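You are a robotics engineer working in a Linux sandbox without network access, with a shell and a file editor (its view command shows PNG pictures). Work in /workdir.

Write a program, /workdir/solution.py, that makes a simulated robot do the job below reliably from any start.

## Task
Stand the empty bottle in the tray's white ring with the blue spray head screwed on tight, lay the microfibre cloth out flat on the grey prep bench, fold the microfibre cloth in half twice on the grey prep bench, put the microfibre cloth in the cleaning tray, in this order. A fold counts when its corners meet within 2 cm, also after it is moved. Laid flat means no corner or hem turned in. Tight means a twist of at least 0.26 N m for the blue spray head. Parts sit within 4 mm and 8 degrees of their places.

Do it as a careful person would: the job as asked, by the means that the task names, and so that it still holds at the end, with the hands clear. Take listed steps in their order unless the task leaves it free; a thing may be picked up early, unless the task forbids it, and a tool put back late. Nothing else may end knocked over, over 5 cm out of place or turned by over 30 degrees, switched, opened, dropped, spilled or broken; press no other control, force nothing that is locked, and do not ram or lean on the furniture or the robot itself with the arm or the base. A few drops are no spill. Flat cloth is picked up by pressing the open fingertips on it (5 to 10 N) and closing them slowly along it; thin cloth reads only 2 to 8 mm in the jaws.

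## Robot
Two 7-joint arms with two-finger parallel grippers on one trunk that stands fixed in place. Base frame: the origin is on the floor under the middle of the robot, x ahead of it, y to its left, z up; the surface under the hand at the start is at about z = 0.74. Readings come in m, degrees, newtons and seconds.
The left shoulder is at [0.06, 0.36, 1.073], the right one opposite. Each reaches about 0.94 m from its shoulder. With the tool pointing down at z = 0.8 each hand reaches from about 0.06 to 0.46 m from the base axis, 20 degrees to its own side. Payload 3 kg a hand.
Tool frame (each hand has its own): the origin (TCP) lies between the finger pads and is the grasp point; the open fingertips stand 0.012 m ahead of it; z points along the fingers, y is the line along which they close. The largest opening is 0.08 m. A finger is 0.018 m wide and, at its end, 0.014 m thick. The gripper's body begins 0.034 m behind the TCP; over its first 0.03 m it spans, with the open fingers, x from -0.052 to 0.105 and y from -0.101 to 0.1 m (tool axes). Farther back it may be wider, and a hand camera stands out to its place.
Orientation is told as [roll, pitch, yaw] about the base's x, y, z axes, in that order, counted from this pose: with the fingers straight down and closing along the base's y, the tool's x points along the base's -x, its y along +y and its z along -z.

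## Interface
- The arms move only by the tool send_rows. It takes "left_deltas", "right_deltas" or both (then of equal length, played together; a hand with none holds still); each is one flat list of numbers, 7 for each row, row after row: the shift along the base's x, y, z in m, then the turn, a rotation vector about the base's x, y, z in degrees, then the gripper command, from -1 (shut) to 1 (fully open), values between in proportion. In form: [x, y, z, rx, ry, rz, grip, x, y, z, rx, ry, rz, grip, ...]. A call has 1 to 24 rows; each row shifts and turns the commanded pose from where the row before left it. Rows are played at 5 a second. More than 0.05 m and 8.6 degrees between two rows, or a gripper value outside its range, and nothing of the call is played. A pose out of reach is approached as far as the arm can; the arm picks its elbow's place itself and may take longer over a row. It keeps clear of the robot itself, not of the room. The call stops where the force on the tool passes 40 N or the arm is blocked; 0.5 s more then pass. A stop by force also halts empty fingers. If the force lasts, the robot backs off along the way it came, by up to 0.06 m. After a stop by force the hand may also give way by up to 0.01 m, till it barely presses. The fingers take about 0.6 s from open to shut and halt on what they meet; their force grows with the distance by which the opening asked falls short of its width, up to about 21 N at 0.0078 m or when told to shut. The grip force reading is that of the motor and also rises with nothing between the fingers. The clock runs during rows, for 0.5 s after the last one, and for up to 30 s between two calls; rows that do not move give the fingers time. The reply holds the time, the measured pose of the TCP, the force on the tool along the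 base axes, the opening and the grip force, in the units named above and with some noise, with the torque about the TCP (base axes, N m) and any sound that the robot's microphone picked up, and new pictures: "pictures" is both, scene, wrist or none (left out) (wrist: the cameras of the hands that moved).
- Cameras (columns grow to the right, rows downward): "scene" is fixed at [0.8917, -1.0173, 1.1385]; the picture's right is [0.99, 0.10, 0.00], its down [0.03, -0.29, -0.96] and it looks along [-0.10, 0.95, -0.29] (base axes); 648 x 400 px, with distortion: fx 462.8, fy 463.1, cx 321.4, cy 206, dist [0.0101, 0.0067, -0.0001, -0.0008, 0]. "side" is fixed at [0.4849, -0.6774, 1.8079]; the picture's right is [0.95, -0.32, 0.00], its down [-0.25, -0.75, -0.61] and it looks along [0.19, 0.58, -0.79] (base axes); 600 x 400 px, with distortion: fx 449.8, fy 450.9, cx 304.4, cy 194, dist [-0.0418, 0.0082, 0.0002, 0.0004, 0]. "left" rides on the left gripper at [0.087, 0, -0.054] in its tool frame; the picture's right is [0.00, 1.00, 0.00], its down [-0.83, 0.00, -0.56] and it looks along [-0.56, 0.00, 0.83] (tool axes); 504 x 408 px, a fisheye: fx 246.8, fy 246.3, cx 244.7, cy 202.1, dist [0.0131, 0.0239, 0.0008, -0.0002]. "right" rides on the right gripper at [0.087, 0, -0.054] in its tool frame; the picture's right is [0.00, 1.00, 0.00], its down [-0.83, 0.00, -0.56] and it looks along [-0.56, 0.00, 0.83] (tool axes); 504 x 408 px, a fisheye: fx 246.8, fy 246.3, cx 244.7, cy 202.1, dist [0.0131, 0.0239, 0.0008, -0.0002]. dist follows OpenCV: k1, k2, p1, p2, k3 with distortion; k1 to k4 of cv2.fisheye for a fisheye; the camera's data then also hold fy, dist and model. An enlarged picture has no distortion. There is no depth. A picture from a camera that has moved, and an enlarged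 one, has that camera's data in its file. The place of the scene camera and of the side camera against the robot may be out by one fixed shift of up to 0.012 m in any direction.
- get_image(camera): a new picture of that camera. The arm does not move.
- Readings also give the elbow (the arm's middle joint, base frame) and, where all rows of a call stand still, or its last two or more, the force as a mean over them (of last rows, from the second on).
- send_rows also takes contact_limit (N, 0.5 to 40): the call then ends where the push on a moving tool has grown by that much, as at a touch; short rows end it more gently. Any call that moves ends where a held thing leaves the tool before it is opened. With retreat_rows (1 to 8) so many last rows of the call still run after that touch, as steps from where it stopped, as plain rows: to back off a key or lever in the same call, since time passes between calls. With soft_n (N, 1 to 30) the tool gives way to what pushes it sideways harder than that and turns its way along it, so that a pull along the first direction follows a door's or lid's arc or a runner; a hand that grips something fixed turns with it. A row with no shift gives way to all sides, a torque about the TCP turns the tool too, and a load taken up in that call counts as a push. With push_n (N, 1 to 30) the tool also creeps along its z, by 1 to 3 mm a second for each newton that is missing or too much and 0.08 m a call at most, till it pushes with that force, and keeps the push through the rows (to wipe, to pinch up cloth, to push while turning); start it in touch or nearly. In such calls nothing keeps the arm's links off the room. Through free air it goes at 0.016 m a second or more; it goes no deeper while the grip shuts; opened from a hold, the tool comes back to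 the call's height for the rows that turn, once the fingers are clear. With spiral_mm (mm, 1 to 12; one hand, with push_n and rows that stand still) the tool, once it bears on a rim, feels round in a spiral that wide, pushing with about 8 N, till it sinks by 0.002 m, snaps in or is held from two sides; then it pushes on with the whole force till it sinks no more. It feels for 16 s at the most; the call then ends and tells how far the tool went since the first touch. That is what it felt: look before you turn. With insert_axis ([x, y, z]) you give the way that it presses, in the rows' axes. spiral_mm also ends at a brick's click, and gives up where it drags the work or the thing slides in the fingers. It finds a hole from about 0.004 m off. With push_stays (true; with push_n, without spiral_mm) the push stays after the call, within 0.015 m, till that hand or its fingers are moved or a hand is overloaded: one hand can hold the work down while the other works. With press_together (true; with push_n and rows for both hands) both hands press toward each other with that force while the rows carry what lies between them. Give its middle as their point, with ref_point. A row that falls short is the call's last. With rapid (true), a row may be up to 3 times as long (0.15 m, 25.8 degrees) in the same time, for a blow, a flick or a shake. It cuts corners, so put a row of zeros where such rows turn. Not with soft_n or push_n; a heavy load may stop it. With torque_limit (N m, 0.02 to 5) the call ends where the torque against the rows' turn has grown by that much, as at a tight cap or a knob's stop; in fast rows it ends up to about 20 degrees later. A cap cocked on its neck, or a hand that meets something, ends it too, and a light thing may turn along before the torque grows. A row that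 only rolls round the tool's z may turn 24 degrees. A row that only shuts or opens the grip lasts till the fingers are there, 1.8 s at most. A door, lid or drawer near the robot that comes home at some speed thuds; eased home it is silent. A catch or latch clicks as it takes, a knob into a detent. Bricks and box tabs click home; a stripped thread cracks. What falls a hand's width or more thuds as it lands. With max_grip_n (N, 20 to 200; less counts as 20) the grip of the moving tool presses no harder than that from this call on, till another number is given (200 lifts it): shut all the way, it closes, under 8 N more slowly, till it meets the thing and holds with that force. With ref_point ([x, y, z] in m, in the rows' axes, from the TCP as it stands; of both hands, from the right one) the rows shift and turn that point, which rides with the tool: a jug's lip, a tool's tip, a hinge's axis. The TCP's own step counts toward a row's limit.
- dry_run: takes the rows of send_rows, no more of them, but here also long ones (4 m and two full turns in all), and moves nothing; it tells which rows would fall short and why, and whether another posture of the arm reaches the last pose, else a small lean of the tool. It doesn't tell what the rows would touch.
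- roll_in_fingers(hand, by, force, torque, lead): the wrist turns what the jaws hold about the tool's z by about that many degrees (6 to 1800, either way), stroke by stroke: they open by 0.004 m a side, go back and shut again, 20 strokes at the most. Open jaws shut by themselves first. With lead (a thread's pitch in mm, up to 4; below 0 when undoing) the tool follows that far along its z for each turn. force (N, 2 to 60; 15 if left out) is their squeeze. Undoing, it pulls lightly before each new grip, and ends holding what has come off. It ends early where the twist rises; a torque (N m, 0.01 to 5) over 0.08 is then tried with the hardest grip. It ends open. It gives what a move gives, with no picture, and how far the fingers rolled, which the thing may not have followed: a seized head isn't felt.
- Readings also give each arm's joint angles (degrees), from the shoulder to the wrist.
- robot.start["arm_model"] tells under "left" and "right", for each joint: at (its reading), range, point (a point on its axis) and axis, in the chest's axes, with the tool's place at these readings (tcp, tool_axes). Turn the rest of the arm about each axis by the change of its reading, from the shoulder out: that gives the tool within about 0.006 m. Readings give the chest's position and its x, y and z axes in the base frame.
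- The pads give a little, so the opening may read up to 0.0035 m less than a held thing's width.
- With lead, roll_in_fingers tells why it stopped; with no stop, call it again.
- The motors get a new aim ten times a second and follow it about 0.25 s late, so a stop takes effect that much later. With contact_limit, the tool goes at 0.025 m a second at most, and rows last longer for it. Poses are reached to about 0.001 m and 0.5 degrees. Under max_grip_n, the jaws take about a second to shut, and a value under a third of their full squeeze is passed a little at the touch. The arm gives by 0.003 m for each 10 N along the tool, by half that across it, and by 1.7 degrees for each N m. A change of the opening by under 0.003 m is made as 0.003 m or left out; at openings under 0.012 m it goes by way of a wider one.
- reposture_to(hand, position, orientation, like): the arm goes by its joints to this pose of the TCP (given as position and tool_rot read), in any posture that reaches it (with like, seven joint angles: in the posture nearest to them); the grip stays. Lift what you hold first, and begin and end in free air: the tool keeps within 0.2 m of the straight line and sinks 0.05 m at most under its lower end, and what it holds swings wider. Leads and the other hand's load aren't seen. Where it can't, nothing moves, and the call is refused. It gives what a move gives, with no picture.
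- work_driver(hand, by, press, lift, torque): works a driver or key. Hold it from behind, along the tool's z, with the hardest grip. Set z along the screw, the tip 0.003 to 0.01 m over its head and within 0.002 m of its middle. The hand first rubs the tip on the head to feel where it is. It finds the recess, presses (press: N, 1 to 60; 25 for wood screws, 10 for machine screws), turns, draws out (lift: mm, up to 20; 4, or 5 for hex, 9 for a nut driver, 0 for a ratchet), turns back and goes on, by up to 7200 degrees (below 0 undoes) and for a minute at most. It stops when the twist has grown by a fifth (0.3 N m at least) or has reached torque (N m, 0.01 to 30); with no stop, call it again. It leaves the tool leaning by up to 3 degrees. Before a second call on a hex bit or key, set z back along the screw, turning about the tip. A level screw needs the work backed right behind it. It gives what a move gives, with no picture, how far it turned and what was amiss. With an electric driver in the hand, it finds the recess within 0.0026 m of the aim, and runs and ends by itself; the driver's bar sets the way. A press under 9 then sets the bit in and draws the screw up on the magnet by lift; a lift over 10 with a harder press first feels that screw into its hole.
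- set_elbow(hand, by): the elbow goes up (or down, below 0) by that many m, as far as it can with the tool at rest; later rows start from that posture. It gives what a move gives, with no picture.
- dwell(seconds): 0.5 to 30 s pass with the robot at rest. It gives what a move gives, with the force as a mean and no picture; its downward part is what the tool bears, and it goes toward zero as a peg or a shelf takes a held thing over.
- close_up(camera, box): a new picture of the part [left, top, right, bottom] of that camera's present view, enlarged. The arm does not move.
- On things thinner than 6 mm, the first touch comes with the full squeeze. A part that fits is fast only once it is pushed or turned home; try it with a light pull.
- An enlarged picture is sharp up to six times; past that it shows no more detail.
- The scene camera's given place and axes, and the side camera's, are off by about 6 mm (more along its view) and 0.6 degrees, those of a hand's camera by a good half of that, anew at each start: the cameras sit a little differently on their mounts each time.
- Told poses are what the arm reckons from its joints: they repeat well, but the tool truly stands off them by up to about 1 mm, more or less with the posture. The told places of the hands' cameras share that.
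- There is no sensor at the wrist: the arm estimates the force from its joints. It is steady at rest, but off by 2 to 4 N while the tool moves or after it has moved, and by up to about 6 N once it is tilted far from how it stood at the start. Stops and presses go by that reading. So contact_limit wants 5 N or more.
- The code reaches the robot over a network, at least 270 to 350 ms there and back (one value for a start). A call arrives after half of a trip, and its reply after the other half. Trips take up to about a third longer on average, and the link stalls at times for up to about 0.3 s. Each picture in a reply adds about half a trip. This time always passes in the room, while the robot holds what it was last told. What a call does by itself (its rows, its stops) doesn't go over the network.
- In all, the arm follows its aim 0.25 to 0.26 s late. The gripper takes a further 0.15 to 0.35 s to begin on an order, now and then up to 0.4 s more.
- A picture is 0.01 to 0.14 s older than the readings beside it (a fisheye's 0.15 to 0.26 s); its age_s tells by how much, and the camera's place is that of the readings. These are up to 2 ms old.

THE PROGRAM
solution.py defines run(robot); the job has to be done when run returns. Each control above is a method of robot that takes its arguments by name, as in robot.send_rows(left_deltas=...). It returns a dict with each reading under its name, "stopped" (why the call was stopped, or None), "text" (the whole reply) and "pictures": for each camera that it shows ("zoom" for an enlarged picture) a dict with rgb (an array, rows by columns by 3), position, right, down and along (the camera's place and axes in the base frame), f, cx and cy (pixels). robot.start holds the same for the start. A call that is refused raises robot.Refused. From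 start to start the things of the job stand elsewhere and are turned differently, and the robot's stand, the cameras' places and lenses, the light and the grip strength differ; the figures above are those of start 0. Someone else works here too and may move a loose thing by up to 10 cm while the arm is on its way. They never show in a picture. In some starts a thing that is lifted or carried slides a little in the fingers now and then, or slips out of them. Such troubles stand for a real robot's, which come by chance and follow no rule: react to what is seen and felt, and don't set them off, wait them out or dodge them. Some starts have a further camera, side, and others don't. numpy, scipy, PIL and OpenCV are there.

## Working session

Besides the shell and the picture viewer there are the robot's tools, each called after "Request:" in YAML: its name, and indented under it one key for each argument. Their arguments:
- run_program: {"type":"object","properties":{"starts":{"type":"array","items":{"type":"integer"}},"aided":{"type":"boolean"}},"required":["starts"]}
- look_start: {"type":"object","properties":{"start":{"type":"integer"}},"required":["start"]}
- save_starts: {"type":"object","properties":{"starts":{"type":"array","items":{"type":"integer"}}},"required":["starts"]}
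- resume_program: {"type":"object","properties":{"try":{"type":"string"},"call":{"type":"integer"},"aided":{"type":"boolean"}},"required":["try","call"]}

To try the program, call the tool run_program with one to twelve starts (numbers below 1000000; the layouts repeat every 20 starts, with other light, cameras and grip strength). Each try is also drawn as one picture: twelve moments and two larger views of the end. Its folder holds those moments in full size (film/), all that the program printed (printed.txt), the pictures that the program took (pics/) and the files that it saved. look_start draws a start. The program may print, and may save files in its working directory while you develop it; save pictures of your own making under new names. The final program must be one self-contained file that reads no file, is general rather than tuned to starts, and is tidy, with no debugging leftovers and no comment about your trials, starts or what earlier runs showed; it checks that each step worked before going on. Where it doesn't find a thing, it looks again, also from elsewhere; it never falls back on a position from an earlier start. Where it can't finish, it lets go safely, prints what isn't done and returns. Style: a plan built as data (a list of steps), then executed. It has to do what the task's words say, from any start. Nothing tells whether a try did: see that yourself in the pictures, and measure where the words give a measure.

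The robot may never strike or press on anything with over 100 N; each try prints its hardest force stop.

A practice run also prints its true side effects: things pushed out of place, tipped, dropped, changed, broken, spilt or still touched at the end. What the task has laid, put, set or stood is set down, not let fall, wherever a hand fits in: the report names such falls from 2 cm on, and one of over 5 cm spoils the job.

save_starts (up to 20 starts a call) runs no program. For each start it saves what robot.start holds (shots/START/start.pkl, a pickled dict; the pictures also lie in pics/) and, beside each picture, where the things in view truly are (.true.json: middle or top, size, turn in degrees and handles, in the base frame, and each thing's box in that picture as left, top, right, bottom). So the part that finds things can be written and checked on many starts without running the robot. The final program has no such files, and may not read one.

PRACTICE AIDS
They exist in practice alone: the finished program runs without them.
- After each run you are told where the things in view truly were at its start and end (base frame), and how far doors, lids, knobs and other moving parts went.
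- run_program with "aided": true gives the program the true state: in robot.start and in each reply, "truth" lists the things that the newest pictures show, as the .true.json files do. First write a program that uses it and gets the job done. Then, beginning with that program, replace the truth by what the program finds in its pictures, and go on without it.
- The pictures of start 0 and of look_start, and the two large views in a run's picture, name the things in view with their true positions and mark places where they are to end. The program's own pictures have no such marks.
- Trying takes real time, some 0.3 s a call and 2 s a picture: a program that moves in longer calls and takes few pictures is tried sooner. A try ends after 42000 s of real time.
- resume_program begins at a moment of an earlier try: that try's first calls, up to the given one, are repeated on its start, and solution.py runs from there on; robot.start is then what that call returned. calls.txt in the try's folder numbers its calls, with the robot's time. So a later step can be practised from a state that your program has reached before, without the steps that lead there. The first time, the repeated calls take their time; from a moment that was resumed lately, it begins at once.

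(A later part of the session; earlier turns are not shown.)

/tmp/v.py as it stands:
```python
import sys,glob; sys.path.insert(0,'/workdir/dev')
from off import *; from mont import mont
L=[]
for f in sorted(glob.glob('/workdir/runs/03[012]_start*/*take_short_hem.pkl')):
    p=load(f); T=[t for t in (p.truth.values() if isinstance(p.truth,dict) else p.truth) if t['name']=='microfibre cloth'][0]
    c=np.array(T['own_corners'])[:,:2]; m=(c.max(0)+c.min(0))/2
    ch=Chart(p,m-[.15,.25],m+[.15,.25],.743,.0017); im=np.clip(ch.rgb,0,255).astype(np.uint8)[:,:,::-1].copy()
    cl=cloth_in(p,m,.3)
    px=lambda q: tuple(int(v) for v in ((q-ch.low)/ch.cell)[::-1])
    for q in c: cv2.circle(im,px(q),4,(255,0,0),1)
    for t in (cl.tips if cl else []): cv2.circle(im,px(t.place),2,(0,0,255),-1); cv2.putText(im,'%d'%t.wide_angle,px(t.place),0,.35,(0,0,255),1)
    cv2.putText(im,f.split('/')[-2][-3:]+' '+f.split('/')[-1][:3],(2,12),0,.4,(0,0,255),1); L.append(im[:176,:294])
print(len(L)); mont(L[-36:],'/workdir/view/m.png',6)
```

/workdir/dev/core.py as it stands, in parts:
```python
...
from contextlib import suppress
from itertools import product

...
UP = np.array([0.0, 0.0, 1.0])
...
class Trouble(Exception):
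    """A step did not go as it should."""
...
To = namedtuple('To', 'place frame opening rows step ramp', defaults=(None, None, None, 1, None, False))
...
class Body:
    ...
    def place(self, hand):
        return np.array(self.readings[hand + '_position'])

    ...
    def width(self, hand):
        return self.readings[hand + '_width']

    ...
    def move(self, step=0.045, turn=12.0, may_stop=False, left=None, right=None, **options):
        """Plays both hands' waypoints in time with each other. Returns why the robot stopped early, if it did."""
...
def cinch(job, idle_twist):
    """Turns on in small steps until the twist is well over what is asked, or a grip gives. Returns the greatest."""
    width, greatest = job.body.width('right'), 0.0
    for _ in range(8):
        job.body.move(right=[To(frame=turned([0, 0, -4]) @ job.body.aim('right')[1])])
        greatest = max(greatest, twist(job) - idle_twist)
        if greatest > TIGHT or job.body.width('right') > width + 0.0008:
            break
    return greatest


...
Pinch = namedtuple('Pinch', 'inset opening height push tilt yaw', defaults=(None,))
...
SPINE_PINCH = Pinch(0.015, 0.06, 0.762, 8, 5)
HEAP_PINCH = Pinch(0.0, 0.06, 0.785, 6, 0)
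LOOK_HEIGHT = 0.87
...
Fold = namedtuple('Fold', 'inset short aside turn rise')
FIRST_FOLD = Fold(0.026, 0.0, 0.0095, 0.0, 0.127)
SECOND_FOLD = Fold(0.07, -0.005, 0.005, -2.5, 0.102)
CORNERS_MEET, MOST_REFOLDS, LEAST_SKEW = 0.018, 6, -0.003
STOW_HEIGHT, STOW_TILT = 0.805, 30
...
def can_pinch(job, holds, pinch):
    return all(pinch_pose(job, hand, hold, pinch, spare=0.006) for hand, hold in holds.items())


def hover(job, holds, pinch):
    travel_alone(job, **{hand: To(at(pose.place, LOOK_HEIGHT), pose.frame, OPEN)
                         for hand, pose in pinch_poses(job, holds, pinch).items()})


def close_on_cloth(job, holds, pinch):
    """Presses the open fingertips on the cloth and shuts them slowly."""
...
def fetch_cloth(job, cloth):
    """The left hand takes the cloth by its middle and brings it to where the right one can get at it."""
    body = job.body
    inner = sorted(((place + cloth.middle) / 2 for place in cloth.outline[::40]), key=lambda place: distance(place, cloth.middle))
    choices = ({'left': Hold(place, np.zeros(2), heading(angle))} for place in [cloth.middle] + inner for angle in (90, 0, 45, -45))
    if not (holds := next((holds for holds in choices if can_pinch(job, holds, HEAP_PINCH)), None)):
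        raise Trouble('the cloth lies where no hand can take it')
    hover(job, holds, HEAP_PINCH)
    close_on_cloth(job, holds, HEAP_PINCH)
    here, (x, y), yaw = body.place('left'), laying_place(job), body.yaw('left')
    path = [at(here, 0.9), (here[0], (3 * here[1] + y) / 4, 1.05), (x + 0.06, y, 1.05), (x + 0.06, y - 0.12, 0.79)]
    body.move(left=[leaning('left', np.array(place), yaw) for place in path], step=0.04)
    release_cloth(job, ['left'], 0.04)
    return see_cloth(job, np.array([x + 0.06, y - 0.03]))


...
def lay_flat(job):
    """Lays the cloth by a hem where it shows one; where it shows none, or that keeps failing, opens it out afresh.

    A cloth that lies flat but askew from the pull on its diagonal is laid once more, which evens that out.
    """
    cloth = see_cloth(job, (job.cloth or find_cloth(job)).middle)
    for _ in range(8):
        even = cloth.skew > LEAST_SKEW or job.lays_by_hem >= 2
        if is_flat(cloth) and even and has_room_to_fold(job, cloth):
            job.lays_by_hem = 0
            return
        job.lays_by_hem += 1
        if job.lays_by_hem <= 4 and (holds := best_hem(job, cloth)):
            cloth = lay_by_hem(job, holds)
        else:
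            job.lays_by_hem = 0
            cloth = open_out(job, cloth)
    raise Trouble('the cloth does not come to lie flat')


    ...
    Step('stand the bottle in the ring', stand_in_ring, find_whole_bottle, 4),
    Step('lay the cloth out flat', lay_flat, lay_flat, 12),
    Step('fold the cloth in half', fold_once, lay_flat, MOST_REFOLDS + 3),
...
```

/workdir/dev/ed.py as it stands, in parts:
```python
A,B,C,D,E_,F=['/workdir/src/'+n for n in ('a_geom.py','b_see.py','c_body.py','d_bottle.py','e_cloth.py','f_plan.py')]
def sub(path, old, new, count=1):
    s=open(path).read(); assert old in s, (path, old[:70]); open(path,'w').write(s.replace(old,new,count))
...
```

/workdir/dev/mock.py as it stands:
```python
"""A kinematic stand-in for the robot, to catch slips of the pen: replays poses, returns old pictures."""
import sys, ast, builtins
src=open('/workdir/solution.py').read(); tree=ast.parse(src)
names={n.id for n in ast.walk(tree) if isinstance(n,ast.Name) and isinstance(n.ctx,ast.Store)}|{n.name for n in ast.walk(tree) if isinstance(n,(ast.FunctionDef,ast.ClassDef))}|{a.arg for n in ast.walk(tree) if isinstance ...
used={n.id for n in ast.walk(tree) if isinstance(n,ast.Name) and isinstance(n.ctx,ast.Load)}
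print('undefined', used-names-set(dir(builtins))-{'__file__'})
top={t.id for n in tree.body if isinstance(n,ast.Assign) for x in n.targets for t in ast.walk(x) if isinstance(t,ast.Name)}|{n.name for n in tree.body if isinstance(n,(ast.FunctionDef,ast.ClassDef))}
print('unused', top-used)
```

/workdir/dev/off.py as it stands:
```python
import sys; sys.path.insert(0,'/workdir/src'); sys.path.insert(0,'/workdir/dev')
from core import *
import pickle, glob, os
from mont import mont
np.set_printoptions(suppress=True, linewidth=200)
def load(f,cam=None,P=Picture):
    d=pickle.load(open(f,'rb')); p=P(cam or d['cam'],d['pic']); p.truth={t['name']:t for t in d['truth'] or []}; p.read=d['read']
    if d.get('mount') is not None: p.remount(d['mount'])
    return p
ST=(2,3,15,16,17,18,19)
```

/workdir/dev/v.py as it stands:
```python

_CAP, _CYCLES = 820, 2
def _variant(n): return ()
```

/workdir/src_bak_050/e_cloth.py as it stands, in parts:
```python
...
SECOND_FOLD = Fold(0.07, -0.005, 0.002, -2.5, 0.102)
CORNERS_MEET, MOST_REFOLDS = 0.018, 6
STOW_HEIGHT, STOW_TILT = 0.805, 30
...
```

```bash
cd /workdir; cat dev/an6.py; echo -----; cat dev/an8.py
```

```text
import re,sys,glob,numpy as np
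np.set_printoptions(suppress=True,precision=2,linewidth=200)
def parse(l):
    m=re.findall(r'\((-?\d+) (-?\d+) (-?\d+)\)',l); v=np.array(m,float); return v[0],v[1],v[2:6]
rows=[]
for run in sys.argv[1:]:
  for f in sorted(glob.glob(f'runs/{run}_start*/log.txt')):
    L=open(f).read().split('\n'); k=0
    for i,l in enumerate(L):
        if l.startswith('== fold the cloth in half') and 'again' not in l:
            seg=[]
            for m in L[i+1:]:
                if m.startswith('=='): break
                seg.append(m)
            fo=[m for m in seg if re.match(r'\d+ (_do/)?fold_once L',m)]
            cl=[m for m in seg if 'close_on_cloth' in m]
            rel=[m for m in seg if 'fold_once/release_cloth' in m]
            if len(fo)<2 or not rel: continue
            l0,r0,c0=parse(cl[0]); k+=1
            o=np.argsort(c0[:,0]); near=o[:2][np.argsort(c0[o[:2],1])]; far=o[2:][np.argsort(c0[o[2:],1])]
            TR,TL=near; BR,BL=far
            a=c0[far].mean(0)-c0[near].mean(0); a[2]=0; a/=np.linalg.norm(a); R=np.array([a,[-a[1],a[0],0],[0,0,1]])
            l1,r1,c1=parse(cl[-1]); l2,r2,c2=parse(fo[1]); _,_,c3=parse(rel[0])
            c0,c1,c2,c3,l1,r1,l2,r2=[v@R.T for v in (c0,c1,c2,c3,l1,r1,l2,r2)]
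            pr,pl=c3[TR]-c3[BR],c3[TL]-c3[BL]
            sc=[m for m in L[:i] if '> see_cloth' in m][-1]; e=np.array(re.findall(r'\((-?\d+) (-?\d+)\)',sc),float)@R[:2,:2].T
            pic=[m.split()[2] for m in L[:i] if ' PIC ' in m and 'see_cloth' in m][-1]
            nxt=[]
            for m in L[i+1:]:
                if m.startswith('== lay'): break
                if m.startswith('## f2') or m.startswith('## tray'): nxt.append(m)
            rows.append(dict(pic=f[:-7]+pic+'.pkl',par=int(BL%2),nxt=nxt,run=run,s=f.split('start')[1][:-8],k=k,ang=np.degrees(np.arctan2(a[1],a[0])),n=(c0[TL]-c0[TR])[0],f=(c0[BL]-c0[BR])[0],en=(e[0]-e[1])[0],ef=(e[2]-e[3])[0],
              hturn=(l2-r2)[0],hturn0=(l1-r1)[0],hy=((l2+r2)-(l1+r1))[1]/2,hy2=((l2+r2)-(c2[BL]+c2[BR]))[1]/2, fy=((c2[BL]+c2[BR])-(c0[BL]+c0[BR]))[1]/2,f2=(c2[BL]-c2[BR])[0],
              hx=((l2+r2)+(l1+r1)-(c0[TL]+c0[TR])-(c2[BL]+c2[BR]))[0]/2, c=(pr+pl)[0]/2,turn=(pl-pr)[0],yR=pr[1],yL=pl[1],y=(pr+pl)[1]/2,tries=len(cl)//2,
              zTR=c0[TR][2],zTL=c0[TL][2],zBR=c0[BR][2],zBL=c0[BL][2],len=(c0[far].mean(0)-c0[near].mean(0))[0]))
import pickle; pickle.dump(rows,open('/tmp/rows.pkl','wb'))
def col(k,rs): return np.array([r[k] for r in rs],float)
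rs=[r for r in rows if r['tries']==1 and abs(r['c'])<25 and abs(r['y'])<35]
for run in sys.argv[1:]:
    q=[r for r in rs if r['run']==run]
    if q: print(run,len(q),' '.join('%s %.1f/%.1f'%(k,col(k,q).mean(),col(k,q).std()) for k in ('ang','n','f','hturn','hy','hx','c','turn','y')))
for y,xs in (('turn',['hturn']),('turn',['hturn','hy','n','f']),('turn',['hturn','hy','en','ef']),('turn',['hturn','hturn0','hy','n','f']),('y',['hturn','hy']),('y',['hturn','hy','n','f']),('y',['hturn','hy','en','ef']),('c',['hx']),('c',['hx','n','f','len','zTR','zTL']),('f',['ang']),('n',['ang']),('f',['ef']),('n',['en'])):
    X=np.c_[np.ones(len(rs)),np.array([col(x,rs) for x in xs]).T]; b=np.linalg.lstsq(X,col(y,rs),rcond=None)[0]
    print(y,xs,b,'sd %.1f -> %.1f'%(col(y,rs).std(),(col(y,rs)-X@b).std()))
-----
from off import *
import re
rows=[r for r in pickle.load(open('/tmp/rows.pkl','rb')) if r['tries']==1 and abs(r['c'])<25 and abs(r['y'])<35 and os.path.exists('../'+r['pic'])]
for r in rows:
    p=load('../'+r['pic']); m=np.array(p.truth['microfibre cloth']['own_corners'])[:,:2].mean(0); c=cloth_in(p,m,0.32)
    r['diag']=(distance(c.corners[2],c.corners[1])-distance(c.corners[3],c.corners[0]))/1.59*1000
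    def edge(out,al,half,d):
        return (c.reach(c.middle+out*half+al*d,out)-c.reach(c.middle+out*half-al*d,out))/(2*d)
    far=edge(c.away,c.across,c.depth/2,.085); near=-edge(-c.away,c.across,c.depth/2,.085)
    left=edge(c.across,c.away,c.breadth/2,.12); right=-edge(-c.across,c.away,c.breadth/2,.12)
    side=(left+right)/2
    r['edge']=((far+near)/2+side)*254; r['efar']=(far+side)*254; r['enear']=(near+side)*254; r['side']=side*254; r['true']=(r['n']+r['f'])/2
pickle.dump(rows,open('/tmp/rows2.pkl','wb'))
def col(k,rs=rows): return np.array([r[k] for r in rs],float)
def reg(y,xs,rs=rows):
    X=np.c_[np.ones(len(rs)),np.array([col(x,rs) for x in xs]).T]; Y=col(y,rs); b=np.linalg.lstsq(X,Y,rcond=None)[0]; sd=(Y-X@b).std(ddof=X.shape[1])
    print(len(rs),y,xs,b.round(2),'se',(sd*np.sqrt(np.diag(np.linalg.inv(X.T@X)))).round(2),'sd %.1f -> %.1f'%(Y.std(),sd))
for x in ('true','diag','edge','efar','enear'): print(x,col(x).mean().round(1),col(x).std().round(1)); reg('turn',['hturn','hy',x]); reg('y',['hturn','hy',x]); reg('c',['hx',x])
reg('turn',['hturn','hy','edge','par']); reg('y',['hturn','hy','edge','par']); reg('hy',['side','edge']); reg('hy',['side','edge','fy']); reg('hturn',['side','edge'],[r for r in rows if r['run'] in('034','050')])
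```

```bash
cd /workdir; python dev/an6.py 034 046 050 051; cd dev; python an8.py | head -12; python - <<'E'
import pickle,numpy as np
np.set_printoptions(suppress=True,linewidth=200)
rows=pickle.load(open('/tmp/rows2.pkl','rb'))
for r in rows: print(r['run'],r['s'],' '.join('%s %5.1f'%(k,r[k]) for k in ('diag','hturn','hy','hx','turn','c','yR','yL','zTR','zTL','zBR','zBL')),r['par'])
E
```

```text
034 19 ang 0.5/3.0 n -1.0/5.5 f -1.8/4.4 hturn 9.2/2.7 hy -9.5/3.0 hx -17.2/3.7 c -0.8/3.8 turn 16.8/6.3 y -12.2/2.6
046 14 ang 0.7/3.1 n -2.1/7.0 f -3.1/5.6 hturn 0.8/3.6 hy -10.2/5.8 hx -17.8/3.5 c -0.7/3.8 turn 18.2/10.0 y -14.1/4.0
050 17 ang 1.2/2.2 n -1.2/5.7 f -0.6/5.4 hturn 10.4/3.6 hy -8.7/3.3 hx -19.7/3.0 c -3.7/4.4 turn 14.1/8.1 y -11.1/3.3
051 20 ang 0.4/2.4 n 1.4/3.7 f -0.7/4.1 hturn 0.7/3.0 hy -9.4/2.7 hx -15.0/3.0 c 2.2/4.5 turn 8.6/6.7 y -10.0/2.9
turn ['hturn'] [11.24  0.53] sd 8.6 -> 8.1
turn ['hturn', 'hy', 'n', 'f'] [15.11  0.36  0.45 -0.34 -0.76] sd 8.6 -> 5.6
turn ['hturn', 'hy', 'en', 'ef'] [15.54  0.3   0.38 -0.36 -0.92] sd 8.6 -> 5.4
turn ['hturn', 'hturn0', 'hy', 'n', 'f'] [14.71  0.33 -0.2   0.41 -0.22 -0.75] sd 8.6 -> 5.5
y ['hturn', 'hy'] [-8.22 -0.09  0.32] sd 3.5 -> 3.3
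y ['hturn', 'hy', 'n', 'f'] [-7.08 -0.06  0.41  0.12  0.22] sd 3.5 -> 2.9
y ['hturn', 'hy', 'en', 'ef'] [-7.36 -0.06  0.41  0.05  0.34] sd 3.5 -> 2.9
c ['hx'] [11.21  0.68] sd 4.7 -> 3.9
c ['hx', 'n', 'f', 'len', 'zTR', 'zTL'] [-155.16    0.9    -0.35    0.08    0.51    0.15    0.01] sd 4.7 -> 3.4
f ['ang'] [-1.69  0.38] sd 4.9 -> 4.8
n ['ang'] [-0.76  0.27] sd 5.6 -> 5.5
f ['ef'] [-1.3   0.85] sd 4.9 -> 3.5
n ['en'] [0.4  0.89] sd 5.6 -> 2.1
true -1.0 4.9
70 turn ['hturn', 'hy', 'true'] [15.86  0.31  0.48 -1.08] se [2.14 0.13 0.19 0.15] sd 8.6 -> 5.8
70 y ['hturn', 'hy', 'true'] [-7.26 -0.05  0.4   0.34] se [1.1  0.07 0.1  0.08] sd 3.5 -> 3.0
70 c ['hx', 'true'] [11.31  0.71 -0.28] se [2.14 0.12 0.09] sd 4.7 -> 3.8
diag -0.2 4.2
70 turn ['hturn', 'hy', 'diag'] [15.12  0.29  0.3  -1.28] se [2.2  0.13 0.2  0.18] sd 8.6 -> 5.9
70 y ['hturn', 'hy', 'diag'] [-7.13 -0.05  0.45  0.37] se [1.15 0.07 0.1  0.09] sd 3.5 -> 3.1
70 c ['hx', 'diag'] [11.58  0.71 -0.27] se [2.18 0.12 0.11] sd 4.7 -> 3.8
edge 0.4 4.3
70 turn ['hturn', 'hy', 'edge'] [15.8   0.27  0.28 -1.2 ] se [2.26 0.14 0.21 0.18] sd 8.6 -> 6.1
70 y ['hturn', 'hy', 'edge'] [-7.27 -0.04  0.46  0.37] se [1.14 0.07 0.11 0.09] sd 3.5 -> 3.1
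70 c ['hx', 'edge'] [11.7   0.71 -0.24] se [2.21 0.12 0.11] sd 4.7 -> 3.9
034 168 diag  -8.2 hturn   8.9 hy  -5.4 hx -14.2 turn  23.9 c   4.8 yR -11.9 yL -17.3 zTR  11.0 zTL  10.0 zBR   8.0 zBL  15.0 1
034 168 diag  -0.9 hturn   7.3 hy  -5.4 hx -11.2 turn  15.2 c  -7.0 yR -12.3 yL  -9.0 zTR   5.0 zTL  14.0 zBR   7.0 zBL   6.0 0
034 169 diag   4.5 hturn  10.7 hy  -8.8 hx -20.7 turn  12.1 c  -2.2 yR -14.9 yL  -9.1 zTR   5.0 zTL   2.0 zBR   2.0 zBL   5.0 0
034 170 diag   5.6 hturn   2.1 hy -12.2 hx -17.0 turn   5.0 c  -3.5 yR -10.0 yL  -8.0 zTR   2.0 zTL   2.0 zBR   2.0 zBL  16.0 0
034 170 diag  -5.3 hturn   9.3 hy  -5.9 hx -15.4 turn  17.0 c   1.6 yR -10.1 yL  -7.9 zTR   3.0 zTL   6.0 zBR  14.0 zBL   2.0 0
034 171 diag  -0.2 hturn   5.6 hy  -9.8 hx -15.3 turn  17.7 c   4.2 yR  -9.8 yL -13.2 zTR   2.0 zTL   4.0 zBR   2.0 zBL   3.0 1
034 171 diag   1.6 hturn  10.3 hy  -9.3 hx -10.3 turn  19.1 c   4.4 yR -11.5 yL -11.5 zTR   4.0 zTL   6.0 zBR  10.0 zBL   2.0 0
034 172 diag  -4.2 hturn   8.6 hy -10.6 hx -13.7 turn  16.9 c   5.2 yR  -7.9 yL -13.3 zTR   9.0 zTL  10.0 zBR   5.0 zBL  16.0 1
034 172 diag  -1.2 hturn  10.1 hy -12.1 hx -18.7 turn  10.9 c  -1.7 yR  -5.9 yL -12.1 zTR   9.0 zTL   2.0 zBR  16.0 zBL  12.0 0
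034 173 diag   2.3 hturn   9.8 hy -11.3 hx -20.2 turn  14.0 c  -1.3 yR -11.8 yL -11.1 zTR   2.0 zTL   2.0 zBR   2.0 zBL   7.0 0
034 174 diag   2.4 hturn  13.9 hy -10.2 hx -15.4 turn  12.1 c  -1.7 yR -11.5 yL -10.3 zTR   2.0 zTL   2.0 zBR  14.0 zBL  11.0 0
034 174 diag  -2.8 hturn  10.8 hy  -9.1 hx -21.6 turn  12.1 c  -0.7 yR  -8.2 yL -10.8 zTR   6.0 zTL   9.0 zBR   7.0 zBL   2.0 1
034 175 diag  -5.5 hturn   9.7 hy  -8.5 hx -20.6 turn  26.2 c  -1.1 yR -12.1 yL -13.1 zTR   7.0 zTL   8.0 zBR   3.0 zBL   2.0 1
034 175 diag  -7.3 hturn   8.3 hy  -9.2 hx -16.2 turn  30.0 c   2.4 yR -16.3 yL -14.6 zTR   2.0 zTL   2.0 zBR  12.0 zBL   6.0 1
034 176 diag   3.4 hturn   8.4 hy  -8.5 hx -16.1 turn  12.9 c  -7.6 yR  -8.8 yL -14.0 zTR   2.0 zTL   2.0 zBR  10.0 zBL  15.0 0
034 176 diag  -4.8 hturn  12.8 hy  -4.7 hx -18.2 turn  27.1 c  -3.6 yR -15.8 yL -14.7 zTR   2.0 zTL   2.0 zBR   5.0 zBL  14.0 1
034 177 diag  -3.0 hturn   7.0 hy  -8.5 hx -22.0 turn  20.0 c   2.0 yR  -9.0 yL -15.0 zTR  10.0 zTL   6.0 zBR   6.0 zBL   6.0 1
034 178 diag   4.0 hturn  13.1 hy -17.1 hx -14.1 turn  17.0 c  -4.4 yR -17.4 yL -18.2 zTR   2.0 zTL   2.0 zBR   2.0 zBL   9.0 0
034 178 diag   6.6 hturn   7.5 hy -14.6 hx -25.1 turn  10.0 c  -5.1 yR -19.9 yL -15.0 zTR  13.0 zTL   2.0 zBR   6.0 zBL   8.0 1
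046 180 diag  -6.9 hturn   4.6 hy  -9.2 hx -15.6 turn  21.0 c  -0.6 yR -13.9 yL -15.1 zTR   2.0 zTL   7.0 zBR   5.0 zBL  16.0 1
046 180 diag  -4.0 hturn   3.1 hy   1.7 hx -15.8 turn  35.3 c  -3.8 yR -13.3 yL  -6.5 zTR   2.0 zTL  11.0 zBR   2.0 zBL  15.0 0
046 181 diag  -0.4 hturn   1.1 hy  -6.9 hx -15.8 turn  17.1 c   0.8 yR -13.6 yL -11.6 zTR   2.0 zTL   2.0 zBR  12.0 zBL  14.0 1
046 183 diag  -1.8 hturn  -0.7 hy -22.4 hx -23.6 turn  13.0 c  -3.7 yR -22.4 yL -21.9 zTR  21.0 zTL   2.0 zBR  20.0 zBL  15.0 1
046 185 diag  -3.3 hturn   1.6 hy  -7.2 hx -16.5 turn  21.8 c   5.4 yR  -8.7 yL -12.9 zTR   2.0 zTL   3.0 zBR   2.0 zBL  16.0 1
046 186 diag   2.7 hturn  -4.2 hy -20.5 hx -16.4 turn  12.0 c  -4.8 yR -15.1 yL -17.0 zTR   3.0 zTL   2.0 zBR  16.0 zBL   8.0 1
046 186 diag  -4.7 hturn   7.8 hy  -8.4 hx -13.8 turn  35.2 c   6.5 yR -20.5 yL -18.3 zTR   2.0 zTL   2.0 zBR   3.0 zBL  15.0 1
046 187 diag  -1.8 hturn   3.8 hy -12.3 hx -18.7 turn  14.8 c   2.6 yR  -8.7 yL -13.8 zTR  11.0 zTL  10.0 zBR  10.0 zBL  13.0 1
046 188 diag  -5.1 hturn   5.4 hy  -4.5 hx -14.8 turn  30.1 c  -1.9 yR -19.2 yL -18.7 zTR  11.0 zTL   9.0 zBR   7.0 zBL   3.0 1
046 189 diag   4.9 hturn  -5.2 hy -11.2 hx -12.1 turn  10.0 c   1.5 yR -15.1 yL -14.8 zTR   2.0 zTL   2.0 zBR   2.0 zBL   5.0 0
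046 189 diag   7.6 hturn  -2.5 hy -13.0 hx -22.9 turn   0.2 c  -7.6 yR  -8.4 yL  -5.4 zTR   8.0 zTL  11.0 zBR   2.0 zBL   6.0 0
046 190 diag  -6.4 hturn  -0.9 hy  -9.7 hx -21.0 turn  19.0 c  -0.4 yR -13.0 yL -16.0 zTR  11.0 zTL   9.0 zBR   6.0 zBL  10.0 1
046 190 diag  -0.7 hturn  -2.0 hy  -8.2 hx -20.6 turn   4.3 c  -3.5 yR -13.7 yL  -7.9 zTR   2.0 zTL   2.0 zBR  14.0 zBL   2.0 0
046 191 diag  -8.6 hturn  -0.7 hy -10.9 hx -22.5 turn  21.0 c  -0.5 yR -14.0 yL -15.0 zTR   8.0 zTL  12.0 zBR   8.0 zBL   6.0 1
050 201 diag   4.4 hturn  10.9 hy  -8.7 hx -13.0 turn   9.1 c   0.9 yR -13.8 yL -12.3 zTR   2.0 zTL   2.0 zBR   2.0 zBL   7.0 0
050 201 diag   6.5 hturn   9.2 hy -10.2 hx -14.5 turn   9.0 c  -0.6 yR -10.0 yL -10.0 zTR  10.0 zTL   2.0 zBR   2.0 zBL  11.0 0
050 202 diag  -6.0 hturn   9.4 hy  -8.4 hx -18.6 turn  18.0 c  -0.2 yR -12.9 yL -15.1 zTR  10.0 zTL   9.0 zBR   9.0 zBL  15.0 1
050 202 diag   1.9 hturn   9.1 hy -16.5 hx -23.3 turn  15.4 c  -1.3 yR -23.7 yL -14.3 zTR  17.0 zTL   2.0 zBR  18.0 zBL   8.0 1
050 202 diag  -3.5 hturn  18.7 hy  -5.1 hx -18.4 turn  14.9 c  -4.8 yR  -4.4 yL  -6.1 zTR  11.0 zTL  13.0 zBR   2.0 zBL   5.0 0
050 203 diag   2.3 hturn  12.4 hy -11.1 hx -20.2 turn  10.1 c  -3.4 yR -12.7 yL  -9.1 zTR   2.0 zTL   2.0 zBR   2.0 zBL   7.0 0
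050 204 diag  -5.2 hturn  12.2 hy  -8.6 hx -17.9 turn  28.0 c   0.2 yR -14.2 yL -15.8 zTR   9.0 zTL   4.0 zBR   6.0 zBL  15.0 1
050 204 diag   6.1 hturn  13.3 hy -12.0 hx -20.6 turn   9.6 c  -4.5 yR -14.2 yL  -8.1 zTR   2.0 zTL   2.0 zBR  11.0 zBL  10.0 1
050 206 diag   0.2 hturn  12.5 hy -10.6 hx -20.4 turn  10.0 c  -5.9 yR -11.1 yL  -8.0 zTR   3.0 zTL   6.0 zBR  18.0 zBL   5.0 1
050 207 diag  -2.4 hturn  14.7 hy  -7.7 hx -18.0 turn   8.2 c  -3.5 yR  -8.5 yL  -6.1 zTR   2.0 zTL   4.0 zBR   2.0 zBL   2.0 0
050 208 diag  -5.5 hturn   8.7 hy  -8.3 hx -18.4 turn  26.0 c  -0.6 yR -14.4 yL -13.7 zTR   8.0 zTL   2.0 zBR   9.0 zBL  14.0 1
050 209 diag   6.1 hturn   2.8 hy -11.4 hx -25.3 turn  -7.1 c -15.3 yR  -6.5 yL  -4.8 zTR  10.0 zTL   2.0 zBR  10.0 zBL   2.0 0
050 209 diag   0.1 hturn   4.5 hy  -9.8 hx -21.5 turn   9.0 c  -7.4 yR -10.1 yL -10.0 zTR   8.0 zTL   2.0 zBR  11.0 zBL   2.0 0
050 210 diag   0.8 hturn   8.6 hy  -2.5 hx -22.7 turn  19.5 c -11.5 yR -12.1 yL  -7.9 zTR   2.0 zTL   4.0 zBR   7.0 zBL   3.0 0
050 211 diag  -8.8 hturn   9.2 hy  -6.7 hx -21.6 turn  24.0 c   1.9 yR  -8.9 yL -13.1 zTR   9.0 zTL  10.0 zBR   6.0 zBL   6.0 1
050 211 diag   2.9 hturn  11.8 hy  -2.7 hx -22.9 turn  17.9 c  -6.3 yR  -8.5 yL -11.1 zTR   2.0 zTL   2.0 zBR   3.0 zBL  17.0 1
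050 212 diag  -4.6 hturn   8.8 hy  -8.0 hx -18.4 turn  18.0 c  -0.9 yR -12.1 yL -13.9 zTR   5.0 zTL   7.0 zBR   6.0 zBL   9.0 1
051 213 diag   1.5 hturn  -1.3 hy  -9.2 hx -13.3 turn  15.1 c  13.8 yR  -7.8 yL -12.5 zTR   2.0 zTL   2.0 zBR   3.0 zBL   8.0 0
051 213 diag  -2.3 hturn   3.6 hy  -9.7 hx -17.1 turn  21.0 c  -5.6 yR -14.9 yL -17.0 zTR   2.0 zTL   2.0 zBR  14.0 zBL  15.0 1
051 214 diag   4.2 hturn  -4.2 hy  -8.5 hx -16.8 turn   4.8 c   4.3 yR  -2.1 yL  -7.2 zTR   2.0 zTL   8.0 zBR   4.0 zBL   4.0 0
051 215 diag   2.6 hturn   0.3 hy -11.5 hx -15.3 turn   9.9 c   2.3 yR -13.1 yL  -9.8 zTR   2.0 zTL   2.0 zBR   2.0 zBL  10.0 0
051 215 diag   4.9 hturn  -0.4 hy -12.5 hx -14.5 turn  10.3 c   3.3 yR -17.9 yL -11.4 zTR  12.0 zTL   4.0 zBR  12.0 zBL  13.0 1
051 216 diag   3.9 hturn   2.1 hy -16.8 hx -10.1 turn  -3.1 c   8.4 yR  -2.2 yL  -8.1 zTR   2.0 zTL   2.0 zBR  12.0 zBL  15.0 0
051 217 diag  -1.4 hturn   3.3 hy  -8.4 hx -15.5 turn  15.0 c   3.5 yR -12.0 yL -13.0 zTR   9.0 zTL  11.0 zBR   6.0 zBL  15.0 1
051 217 diag   4.0 hturn   4.5 hy  -9.9 hx -17.6 turn   6.0 c  -4.2 yR -12.9 yL -15.0 zTR   2.0 zTL   2.0 zBR   9.0 zBL  15.0 0
051 218 diag   4.0 hturn  -6.1 hy  -5.0 hx -15.1 turn   6.8 c   1.9 yR -10.1 yL  -5.7 zTR   4.0 zTL  15.0 zBR   2.0 zBL  17.0 0
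051 219 diag  -1.5 hturn  -1.0 hy  -8.6 hx -18.7 turn   8.7 c   3.1 yR  -6.2 yL -11.2 zTR  10.0 zTL   3.0 zBR   5.0 zBL  13.0 1
051 219 diag  -1.4 hturn   5.2 hy -10.6 hx -18.9 turn  13.6 c  -0.8 yR  -6.4 yL -11.5 zTR   2.0 zTL   2.0 zBR   5.0 zBL  15.0 1
051 220 diag   4.0 hturn   1.9 hy -13.3 hx -10.0 turn   2.0 c  -1.1 yR  -8.0 yL -16.0 zTR   2.0 zTL   4.0 zBR   2.0 zBL  15.0 0
051 220 diag   1.0 hturn   2.2 hy  -9.2 hx -19.9 turn  14.9 c  -1.3 yR -16.1 yL  -7.9 zTR   3.0 zTL   4.0 zBR   2.0 zBL  13.0 1
051 221 diag   1.8 hturn  -2.3 hy -11.4 hx -15.2 turn   5.8 c   5.8 yR  -4.1 yL -10.3 zTR  13.0 zTL   5.0 zBR   4.0 zBL  15.0 1
051 222 diag  -0.4 hturn  -1.5 hy  -7.4 hx -16.6 turn  -5.0 c  -2.6 yR -12.0 yL  -8.9 zTR   2.0 zTL   2.0 zBR   3.0 zBL  16.0 0
051 222 diag   2.0 hturn   5.4 hy  -6.6 hx -14.8 turn   7.0 c   7.2 yR  -9.1 yL  -9.3 zTR   2.0 zTL   8.0 zBR  17.0 zBL  12.0 0
051 223 diag   5.7 hturn  -1.3 hy  -7.9 hx -12.9 turn   1.0 c   2.2 yR  -8.1 yL  -7.1 zTR   2.0 zTL   2.0 zBR   3.0 zBL   8.0 0
051 223 diag   0.4 hturn   3.1 hy  -8.4 hx -14.9 turn   5.0 c  -2.4 yR  -8.0 yL  -8.0 zTR   2.0 zTL   2.0 zBR  14.0 zBL   9.0 0
051 224 diag   0.9 hturn  -0.1 hy  -5.7 hx  -8.0 turn  17.7 c   3.6 yR  -4.8 yL -10.6 zTR   2.0 zTL   5.0 zBR   9.0 zBL  13.0 0
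051 224 diag  -1.1 hturn  -0.1 hy  -6.9 hx -15.2 turn  15.0 c   3.2 yR -10.9 yL -11.3 zTR   5.0 zTL   3.0 zBR   6.0 zBL   2.0 1
```

```bash
cd /workdir; for s in 222 223 220; do awk '/== fold the cloth in half$/{p=1} /## f2/{p=0; print} p' runs/051_start$s/log.txt | grep -v 'PIC\|travel_alone' | sed 's/ stops so far.*//' | cut -c1-190 | head -22; done
```

```text
== fold the cloth in half
   > corner_in (391 359)
   > corner_in (396 99)
366 pinch_cloth/close_on_cloth L(398 334 757) y-89 w39.8 R(402 126 755) y91 w40.0 (393 100 2) (728 111 3) (724 355 16) (390 358 2) 1.0 top16
369 pinch_cloth/close_on_cloth L(399 333 754) y-89 w12.0 R(403 125 754) y91 w12.0 (388 105 6) (715 107 3) (713 353 16) (392 356 6) 0.98 top16
371 pinch_cloth/close_on_cloth L(398 334 754) y-89 w3.7 R(403 126 754) y91 w3.5 (392 105 3) (711 109 3) (707 355 17) (399 356 4) 0.95 top17
374 fold_once L(539 336 883) y-89 w3.5 R(545 129 883) y91 w3.5 (534 107 133) (711 109 3) (708 355 16) (538 359 133) 0.56 top144
377 fold_once L(687 331 766) y-88 w3.5 R(691 121 766) y91 w3.5 (682 101 12) (722 111 3) (707 359 13) (686 353 15) 0.49 top28
380 fold_once/release_cloth L(686 332 876) y-88 w24.5 R(688 119 876) y91 w24.5 (722 98 16) (722 110 2) (708 358 13) (703 349 37) 0.5 top37
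   > see_cloth d169 b270 s0.52 gaps(3 4 7 4) corners (549 359) (560 95) (711 362) (721 98)
## f1 t393 (0 -12 16 2) (-5 -9 37 13) top37 d169 b270 a2 est 2 6
== fold the cloth in half again
   > corner_in (698 363)
401 pinch_cloth/close_on_cloth L(628 351 759) y-178 w30.0 R(430 -360 1079) y29 w79.5 (722 98 16) (722 110 2) (708 358 13) (703 349 37) 0.5 top37
405 pinch_cloth/close_on_cloth L(629 353 758) y-178 w6.7 R(430 -360 1079) y29 w79.5 (722 109 16) (723 120 2) (705 371 11) (705 360 35) 0.49 top35
408 fold_again/lift_left_end L(631 248 854) y-177 w3.5 R(430 -360 1079) y29 w79.5 (722 109 16) (723 121 2) (708 274 102) (698 209 94) 0.33 top118
   > corner_in (722 108)
411 fold_again L(655 115 770) y-180 w3.5 R(430 -360 1079) y29 w79.5 (725 105 12) (724 116 2) (733 127 29) (743 107 22) 0.27 top47
414 fold_again/release_cloth L(655 115 880) y-180 w39.5 R(430 -360 1079) y29 w79.5 (725 106 6) (724 117 2) (735 127 23) (744 108 2) 0.29 top38
   > see_cloth d183 b144 s0.29 gaps(14 20 6 7) corners (555 217) (581 86) (720 244) (740 111)
!! Trouble('corners of the cloth lie 21 mm apart')
## f2 FAILED t419 z2 (0 -11 6) (19 -11 2) (12 9 23) xy 23 3d 29 top38 d183 b144 a7 est 21
== fold the cloth in half
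   > corner_in (373 343)
   > corner_in (380 91)
408 pinch_cloth/close_on_cloth L(381 318 756) y-89 w40.0 R(386 116 756) y91 w40.0 (378 90 2) (709 103 3) (706 356 8) (373 344 2) 1.0 top14
410 pinch_cloth/close_on_cloth L(382 318 754) y-89 w24.0 R(387 117 754) y90 w21.8 (376 93 2) (701 102 3) (697 356 7) (370 344 4) 0.99 top13
413 pinch_cloth/close_on_cloth L(382 318 754) y-89 w3.4 R(387 116 755) y91 w3.2 (386 93 3) (693 102 4) (689 356 7) (370 338 2) 0.95 top16
416 fold_once L(524 323 884) y-89 w3.4 R(529 122 883) y90 w3.2 (527 98 132) (693 103 3) (689 356 7) (511 342 133) 0.56 top145
419 fold_once L(669 322 766) y-88 w3.4 R(678 118 766) y92 w3.2 (677 95 13) (701 104 3) (689 357 7) (655 342 16) 0.5 top29
422 fold_once/release_cloth L(668 322 877) y-88 w25.4 R(676 117 875) y92 w25.2 (704 95 16) (702 103 2) (690 357 4) (693 350 24) 0.51 top24
   > see_cloth d170 b269 s0.52 gaps(3 4 6 6) corners (530 352) (543 89) (696 357) (705 96)
## f1 t432 (2 -8 16 2) (3 -7 24 4) top24 d170 b269 a3 est 2 9
== fold the cloth in half again
   > corner_in (690 359)
440 pinch_cloth/close_on_cloth L(621 346 759) y-177 w29.6 R(430 -360 1079) y30 w79.6 (704 95 16) (702 103 2) (690 357 4) (693 350 24) 0.51 top24
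444 pinch_cloth/close_on_cloth L(624 344 759) y-177 w3.6 R(429 -360 1079) y30 w79.6 (704 103 17) (702 110 2) (686 365 6) (690 358 26) 0.49 top26
447 lift_left_end/release_cloth L(621 348 862) y-177 w39.6 R(430 -359 1079) y30 w79.6 (704 103 16) (702 110 2) (688 364 3) (695 358 24) 0.5 top24
   > see_cloth d170 b270 s0.52 gaps(4 5 5 5) corners (534 362) (543 96) (698 366) (706 103)
   > corner_in (693 359)
457 pinch_cloth/close_on_cloth L(620 347 755) y-178 w37.6 R(429 -359 1079) y30 w79.6 (704 103 16) (702 110 2) (688 364 3) (695 358 24) 0.5 top24
465 pinch_cloth/close_on_cloth L(622 346 755) y-178 w7.0 R(429 -360 1079) y30 w79.6 (704 117 16) (702 123 2) (672 375 8) (687 369 34) 0.48 top34
468 fold_again/lift_left_end L(622 244 854) y-178 w4.0 R(430 -359 1079) y30 w79.6 (705 117 16) (702 123 2) (671 274 113) (680 206 121) 0.31 top130
   > corner_in (706 114)
== fold the cloth in half
   > corner_in (377 282)
   > corner_in (374 27)
342 pinch_cloth/close_on_cloth L(383 256 760) y-90 w40.0 R(383 53 759) y89 w40.0 (374 25 2) (708 30 2) (705 279 15) (376 281 4) 1.0 top15
346 pinch_cloth/close_on_cloth L(384 256 754) y-90 w2.4 R(383 54 755) y89 w3.0 (383 28 2) (693 26 2) (696 280 14) (384 276 14) 0.96 top20
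349 fold_once L(526 255 882) y-90 w2.4 R(525 52 882) y89 w3.0 (512 30 130) (693 26 2) (696 280 14) (526 276 142) 0.59 top142
352 fold_once L(679 246 765) y-90 w2.4 R(678 40 764) y89 w3.0 (666 17 9) (698 27 2) (696 280 12) (679 266 24) 0.48 top24
356 fold_once/release_cloth L(680 246 874) y-90 w25.4 R(678 41 874) y89 w25.1 (690 14 13) (692 22 2) (699 278 12) (699 262 16) 0.49 top22
   > see_cloth d166 b264 s0.50 gaps(3 4 2 8) corners (537 280) (532 22) (699 278) (688 15)
## f1 t366 (-2 -8 13 2) (0 -16 16 12) top22 d166 b264 a-1 est 9 13
== fold the cloth in half again
   > corner_in (698 276)
374 pinch_cloth/close_on_cloth L(628 268 757) y-181 w29.7 R(430 -360 1077) y29 w79.4 (690 14 13) (692 22 2) (699 278 12) (699 262 16) 0.49 top22
378 pinch_cloth/close_on_cloth L(631 269 758) y-181 w7.6 R(430 -360 1077) y29 w79.4 (692 19 13) (693 26 2) (698 282 12) (702 268 18) 0.49 top22
380 fold_again/lift_left_end L(626 165 852) y-180 w3.5 R(430 -361 1077) y29 w79.4 (692 19 13) (693 26 2) (693 174 106) (692 139 102) 0.33 top113
   > corner_in (696 22)
383 fold_again L(629 27 770) y-183 w3.8 R(430 -360 1077) y29 w79.4 (696 4 7) (697 11 2) (697 12 22) (698 6 21) 0.24 top48
387 fold_again/release_cloth L(628 26 878) y-183 w39.7 R(430 -360 1077) y29 w79.4 (697 2 6) (698 10 2) (699 10 17) (700 2 9) 0.26 top37
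   > see_cloth d173 b139 s0.27 gaps(5 6 4 10) corners (539 135) (538 3) (703 134) (697 2)
## f2 t392 z2 (-1 -8 6) (2 -8 9) (1 0 17) xy 8 3d 15 top37 d173 b139 a-0 est 9
== fold the cloth in half
   > corner_in (376 276)
```

```bash
cd /workdir; python - <<'E'
import sys; sys.path.insert(0,'dev')
from ed import *
sub(E_, "Fold(0.026, 0.0, 0.0095, 0.0, 0.127)", "Fold(0.026, 0.003, 0.0115, 3.0, 0.127)")
sub(E_, "CORNERS_MEET, MOST_REFOLDS, LEAST_SKEW = 0.018, 6, -0.003", "CORNERS_MEET, MOST_REFOLDS = 0.018, 6")
sub(E_, "even = cloth.skew > LEAST_SKEW or job.lays_by_hem >= 2", "even = cloth.skew > 0 or job.lays_by_hem >= 3")
sub(E_, "if job.lays_by_hem <= 4 and", "if job.lays_by_hem <= 5 and")
sub(E_, "    for _ in range(8):\n        even", "    for _ in range(10):\n        even")
sub(E_, "HEAP_PINCH = Pinch(0.0, 0.06, 0.785, 6, 0)", "HEAP_PINCH = Pinch(0.0, 0.06, 0.785, 9, 0)")
sub(E_, '''    if not (holds := next((holds for holds in choices if can_pinch(job, holds, HEAP_PINCH)), None)):
        raise Trouble('the cloth lies where no hand can take it')
    hover(job, holds, HEAP_PINCH)
    close_on_cloth(job, holds, HEAP_PINCH)
''', '''    for holds in islice((holds for holds in choices if can_pinch(job, holds, HEAP_PINCH)), 8):
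        hover(job, holds, HEAP_PINCH)
        close_on_cloth(job, holds, HEAP_PINCH)
        if body.width('left') > 0.001:
            break
        body.move(left=To(body.place('left') + 0.04 * UP), may_stop=True)
    else:
        raise Trouble('the left hand cannot take the cloth')
''')
sub(A, "from itertools import product", "from itertools import islice, product")
sub(F, "lay_flat, lay_flat, 12)", "lay_flat, lay_flat, 16)")
E
sed -i 's/_CAP, _CYCLES = 820, 2/_CAP, _CYCLES = 640, 1/' dev/v.py
python dev/build.py dev/hook.py dev/v.py dev/x3.py; python dev/mock.py; timeout 250 python dev/fake.py 2 | tail -3
```

```text
undefined set()
unused {'_S'}
fold1 [170 170] 170.0
time cap
t 642.3000000000005
```

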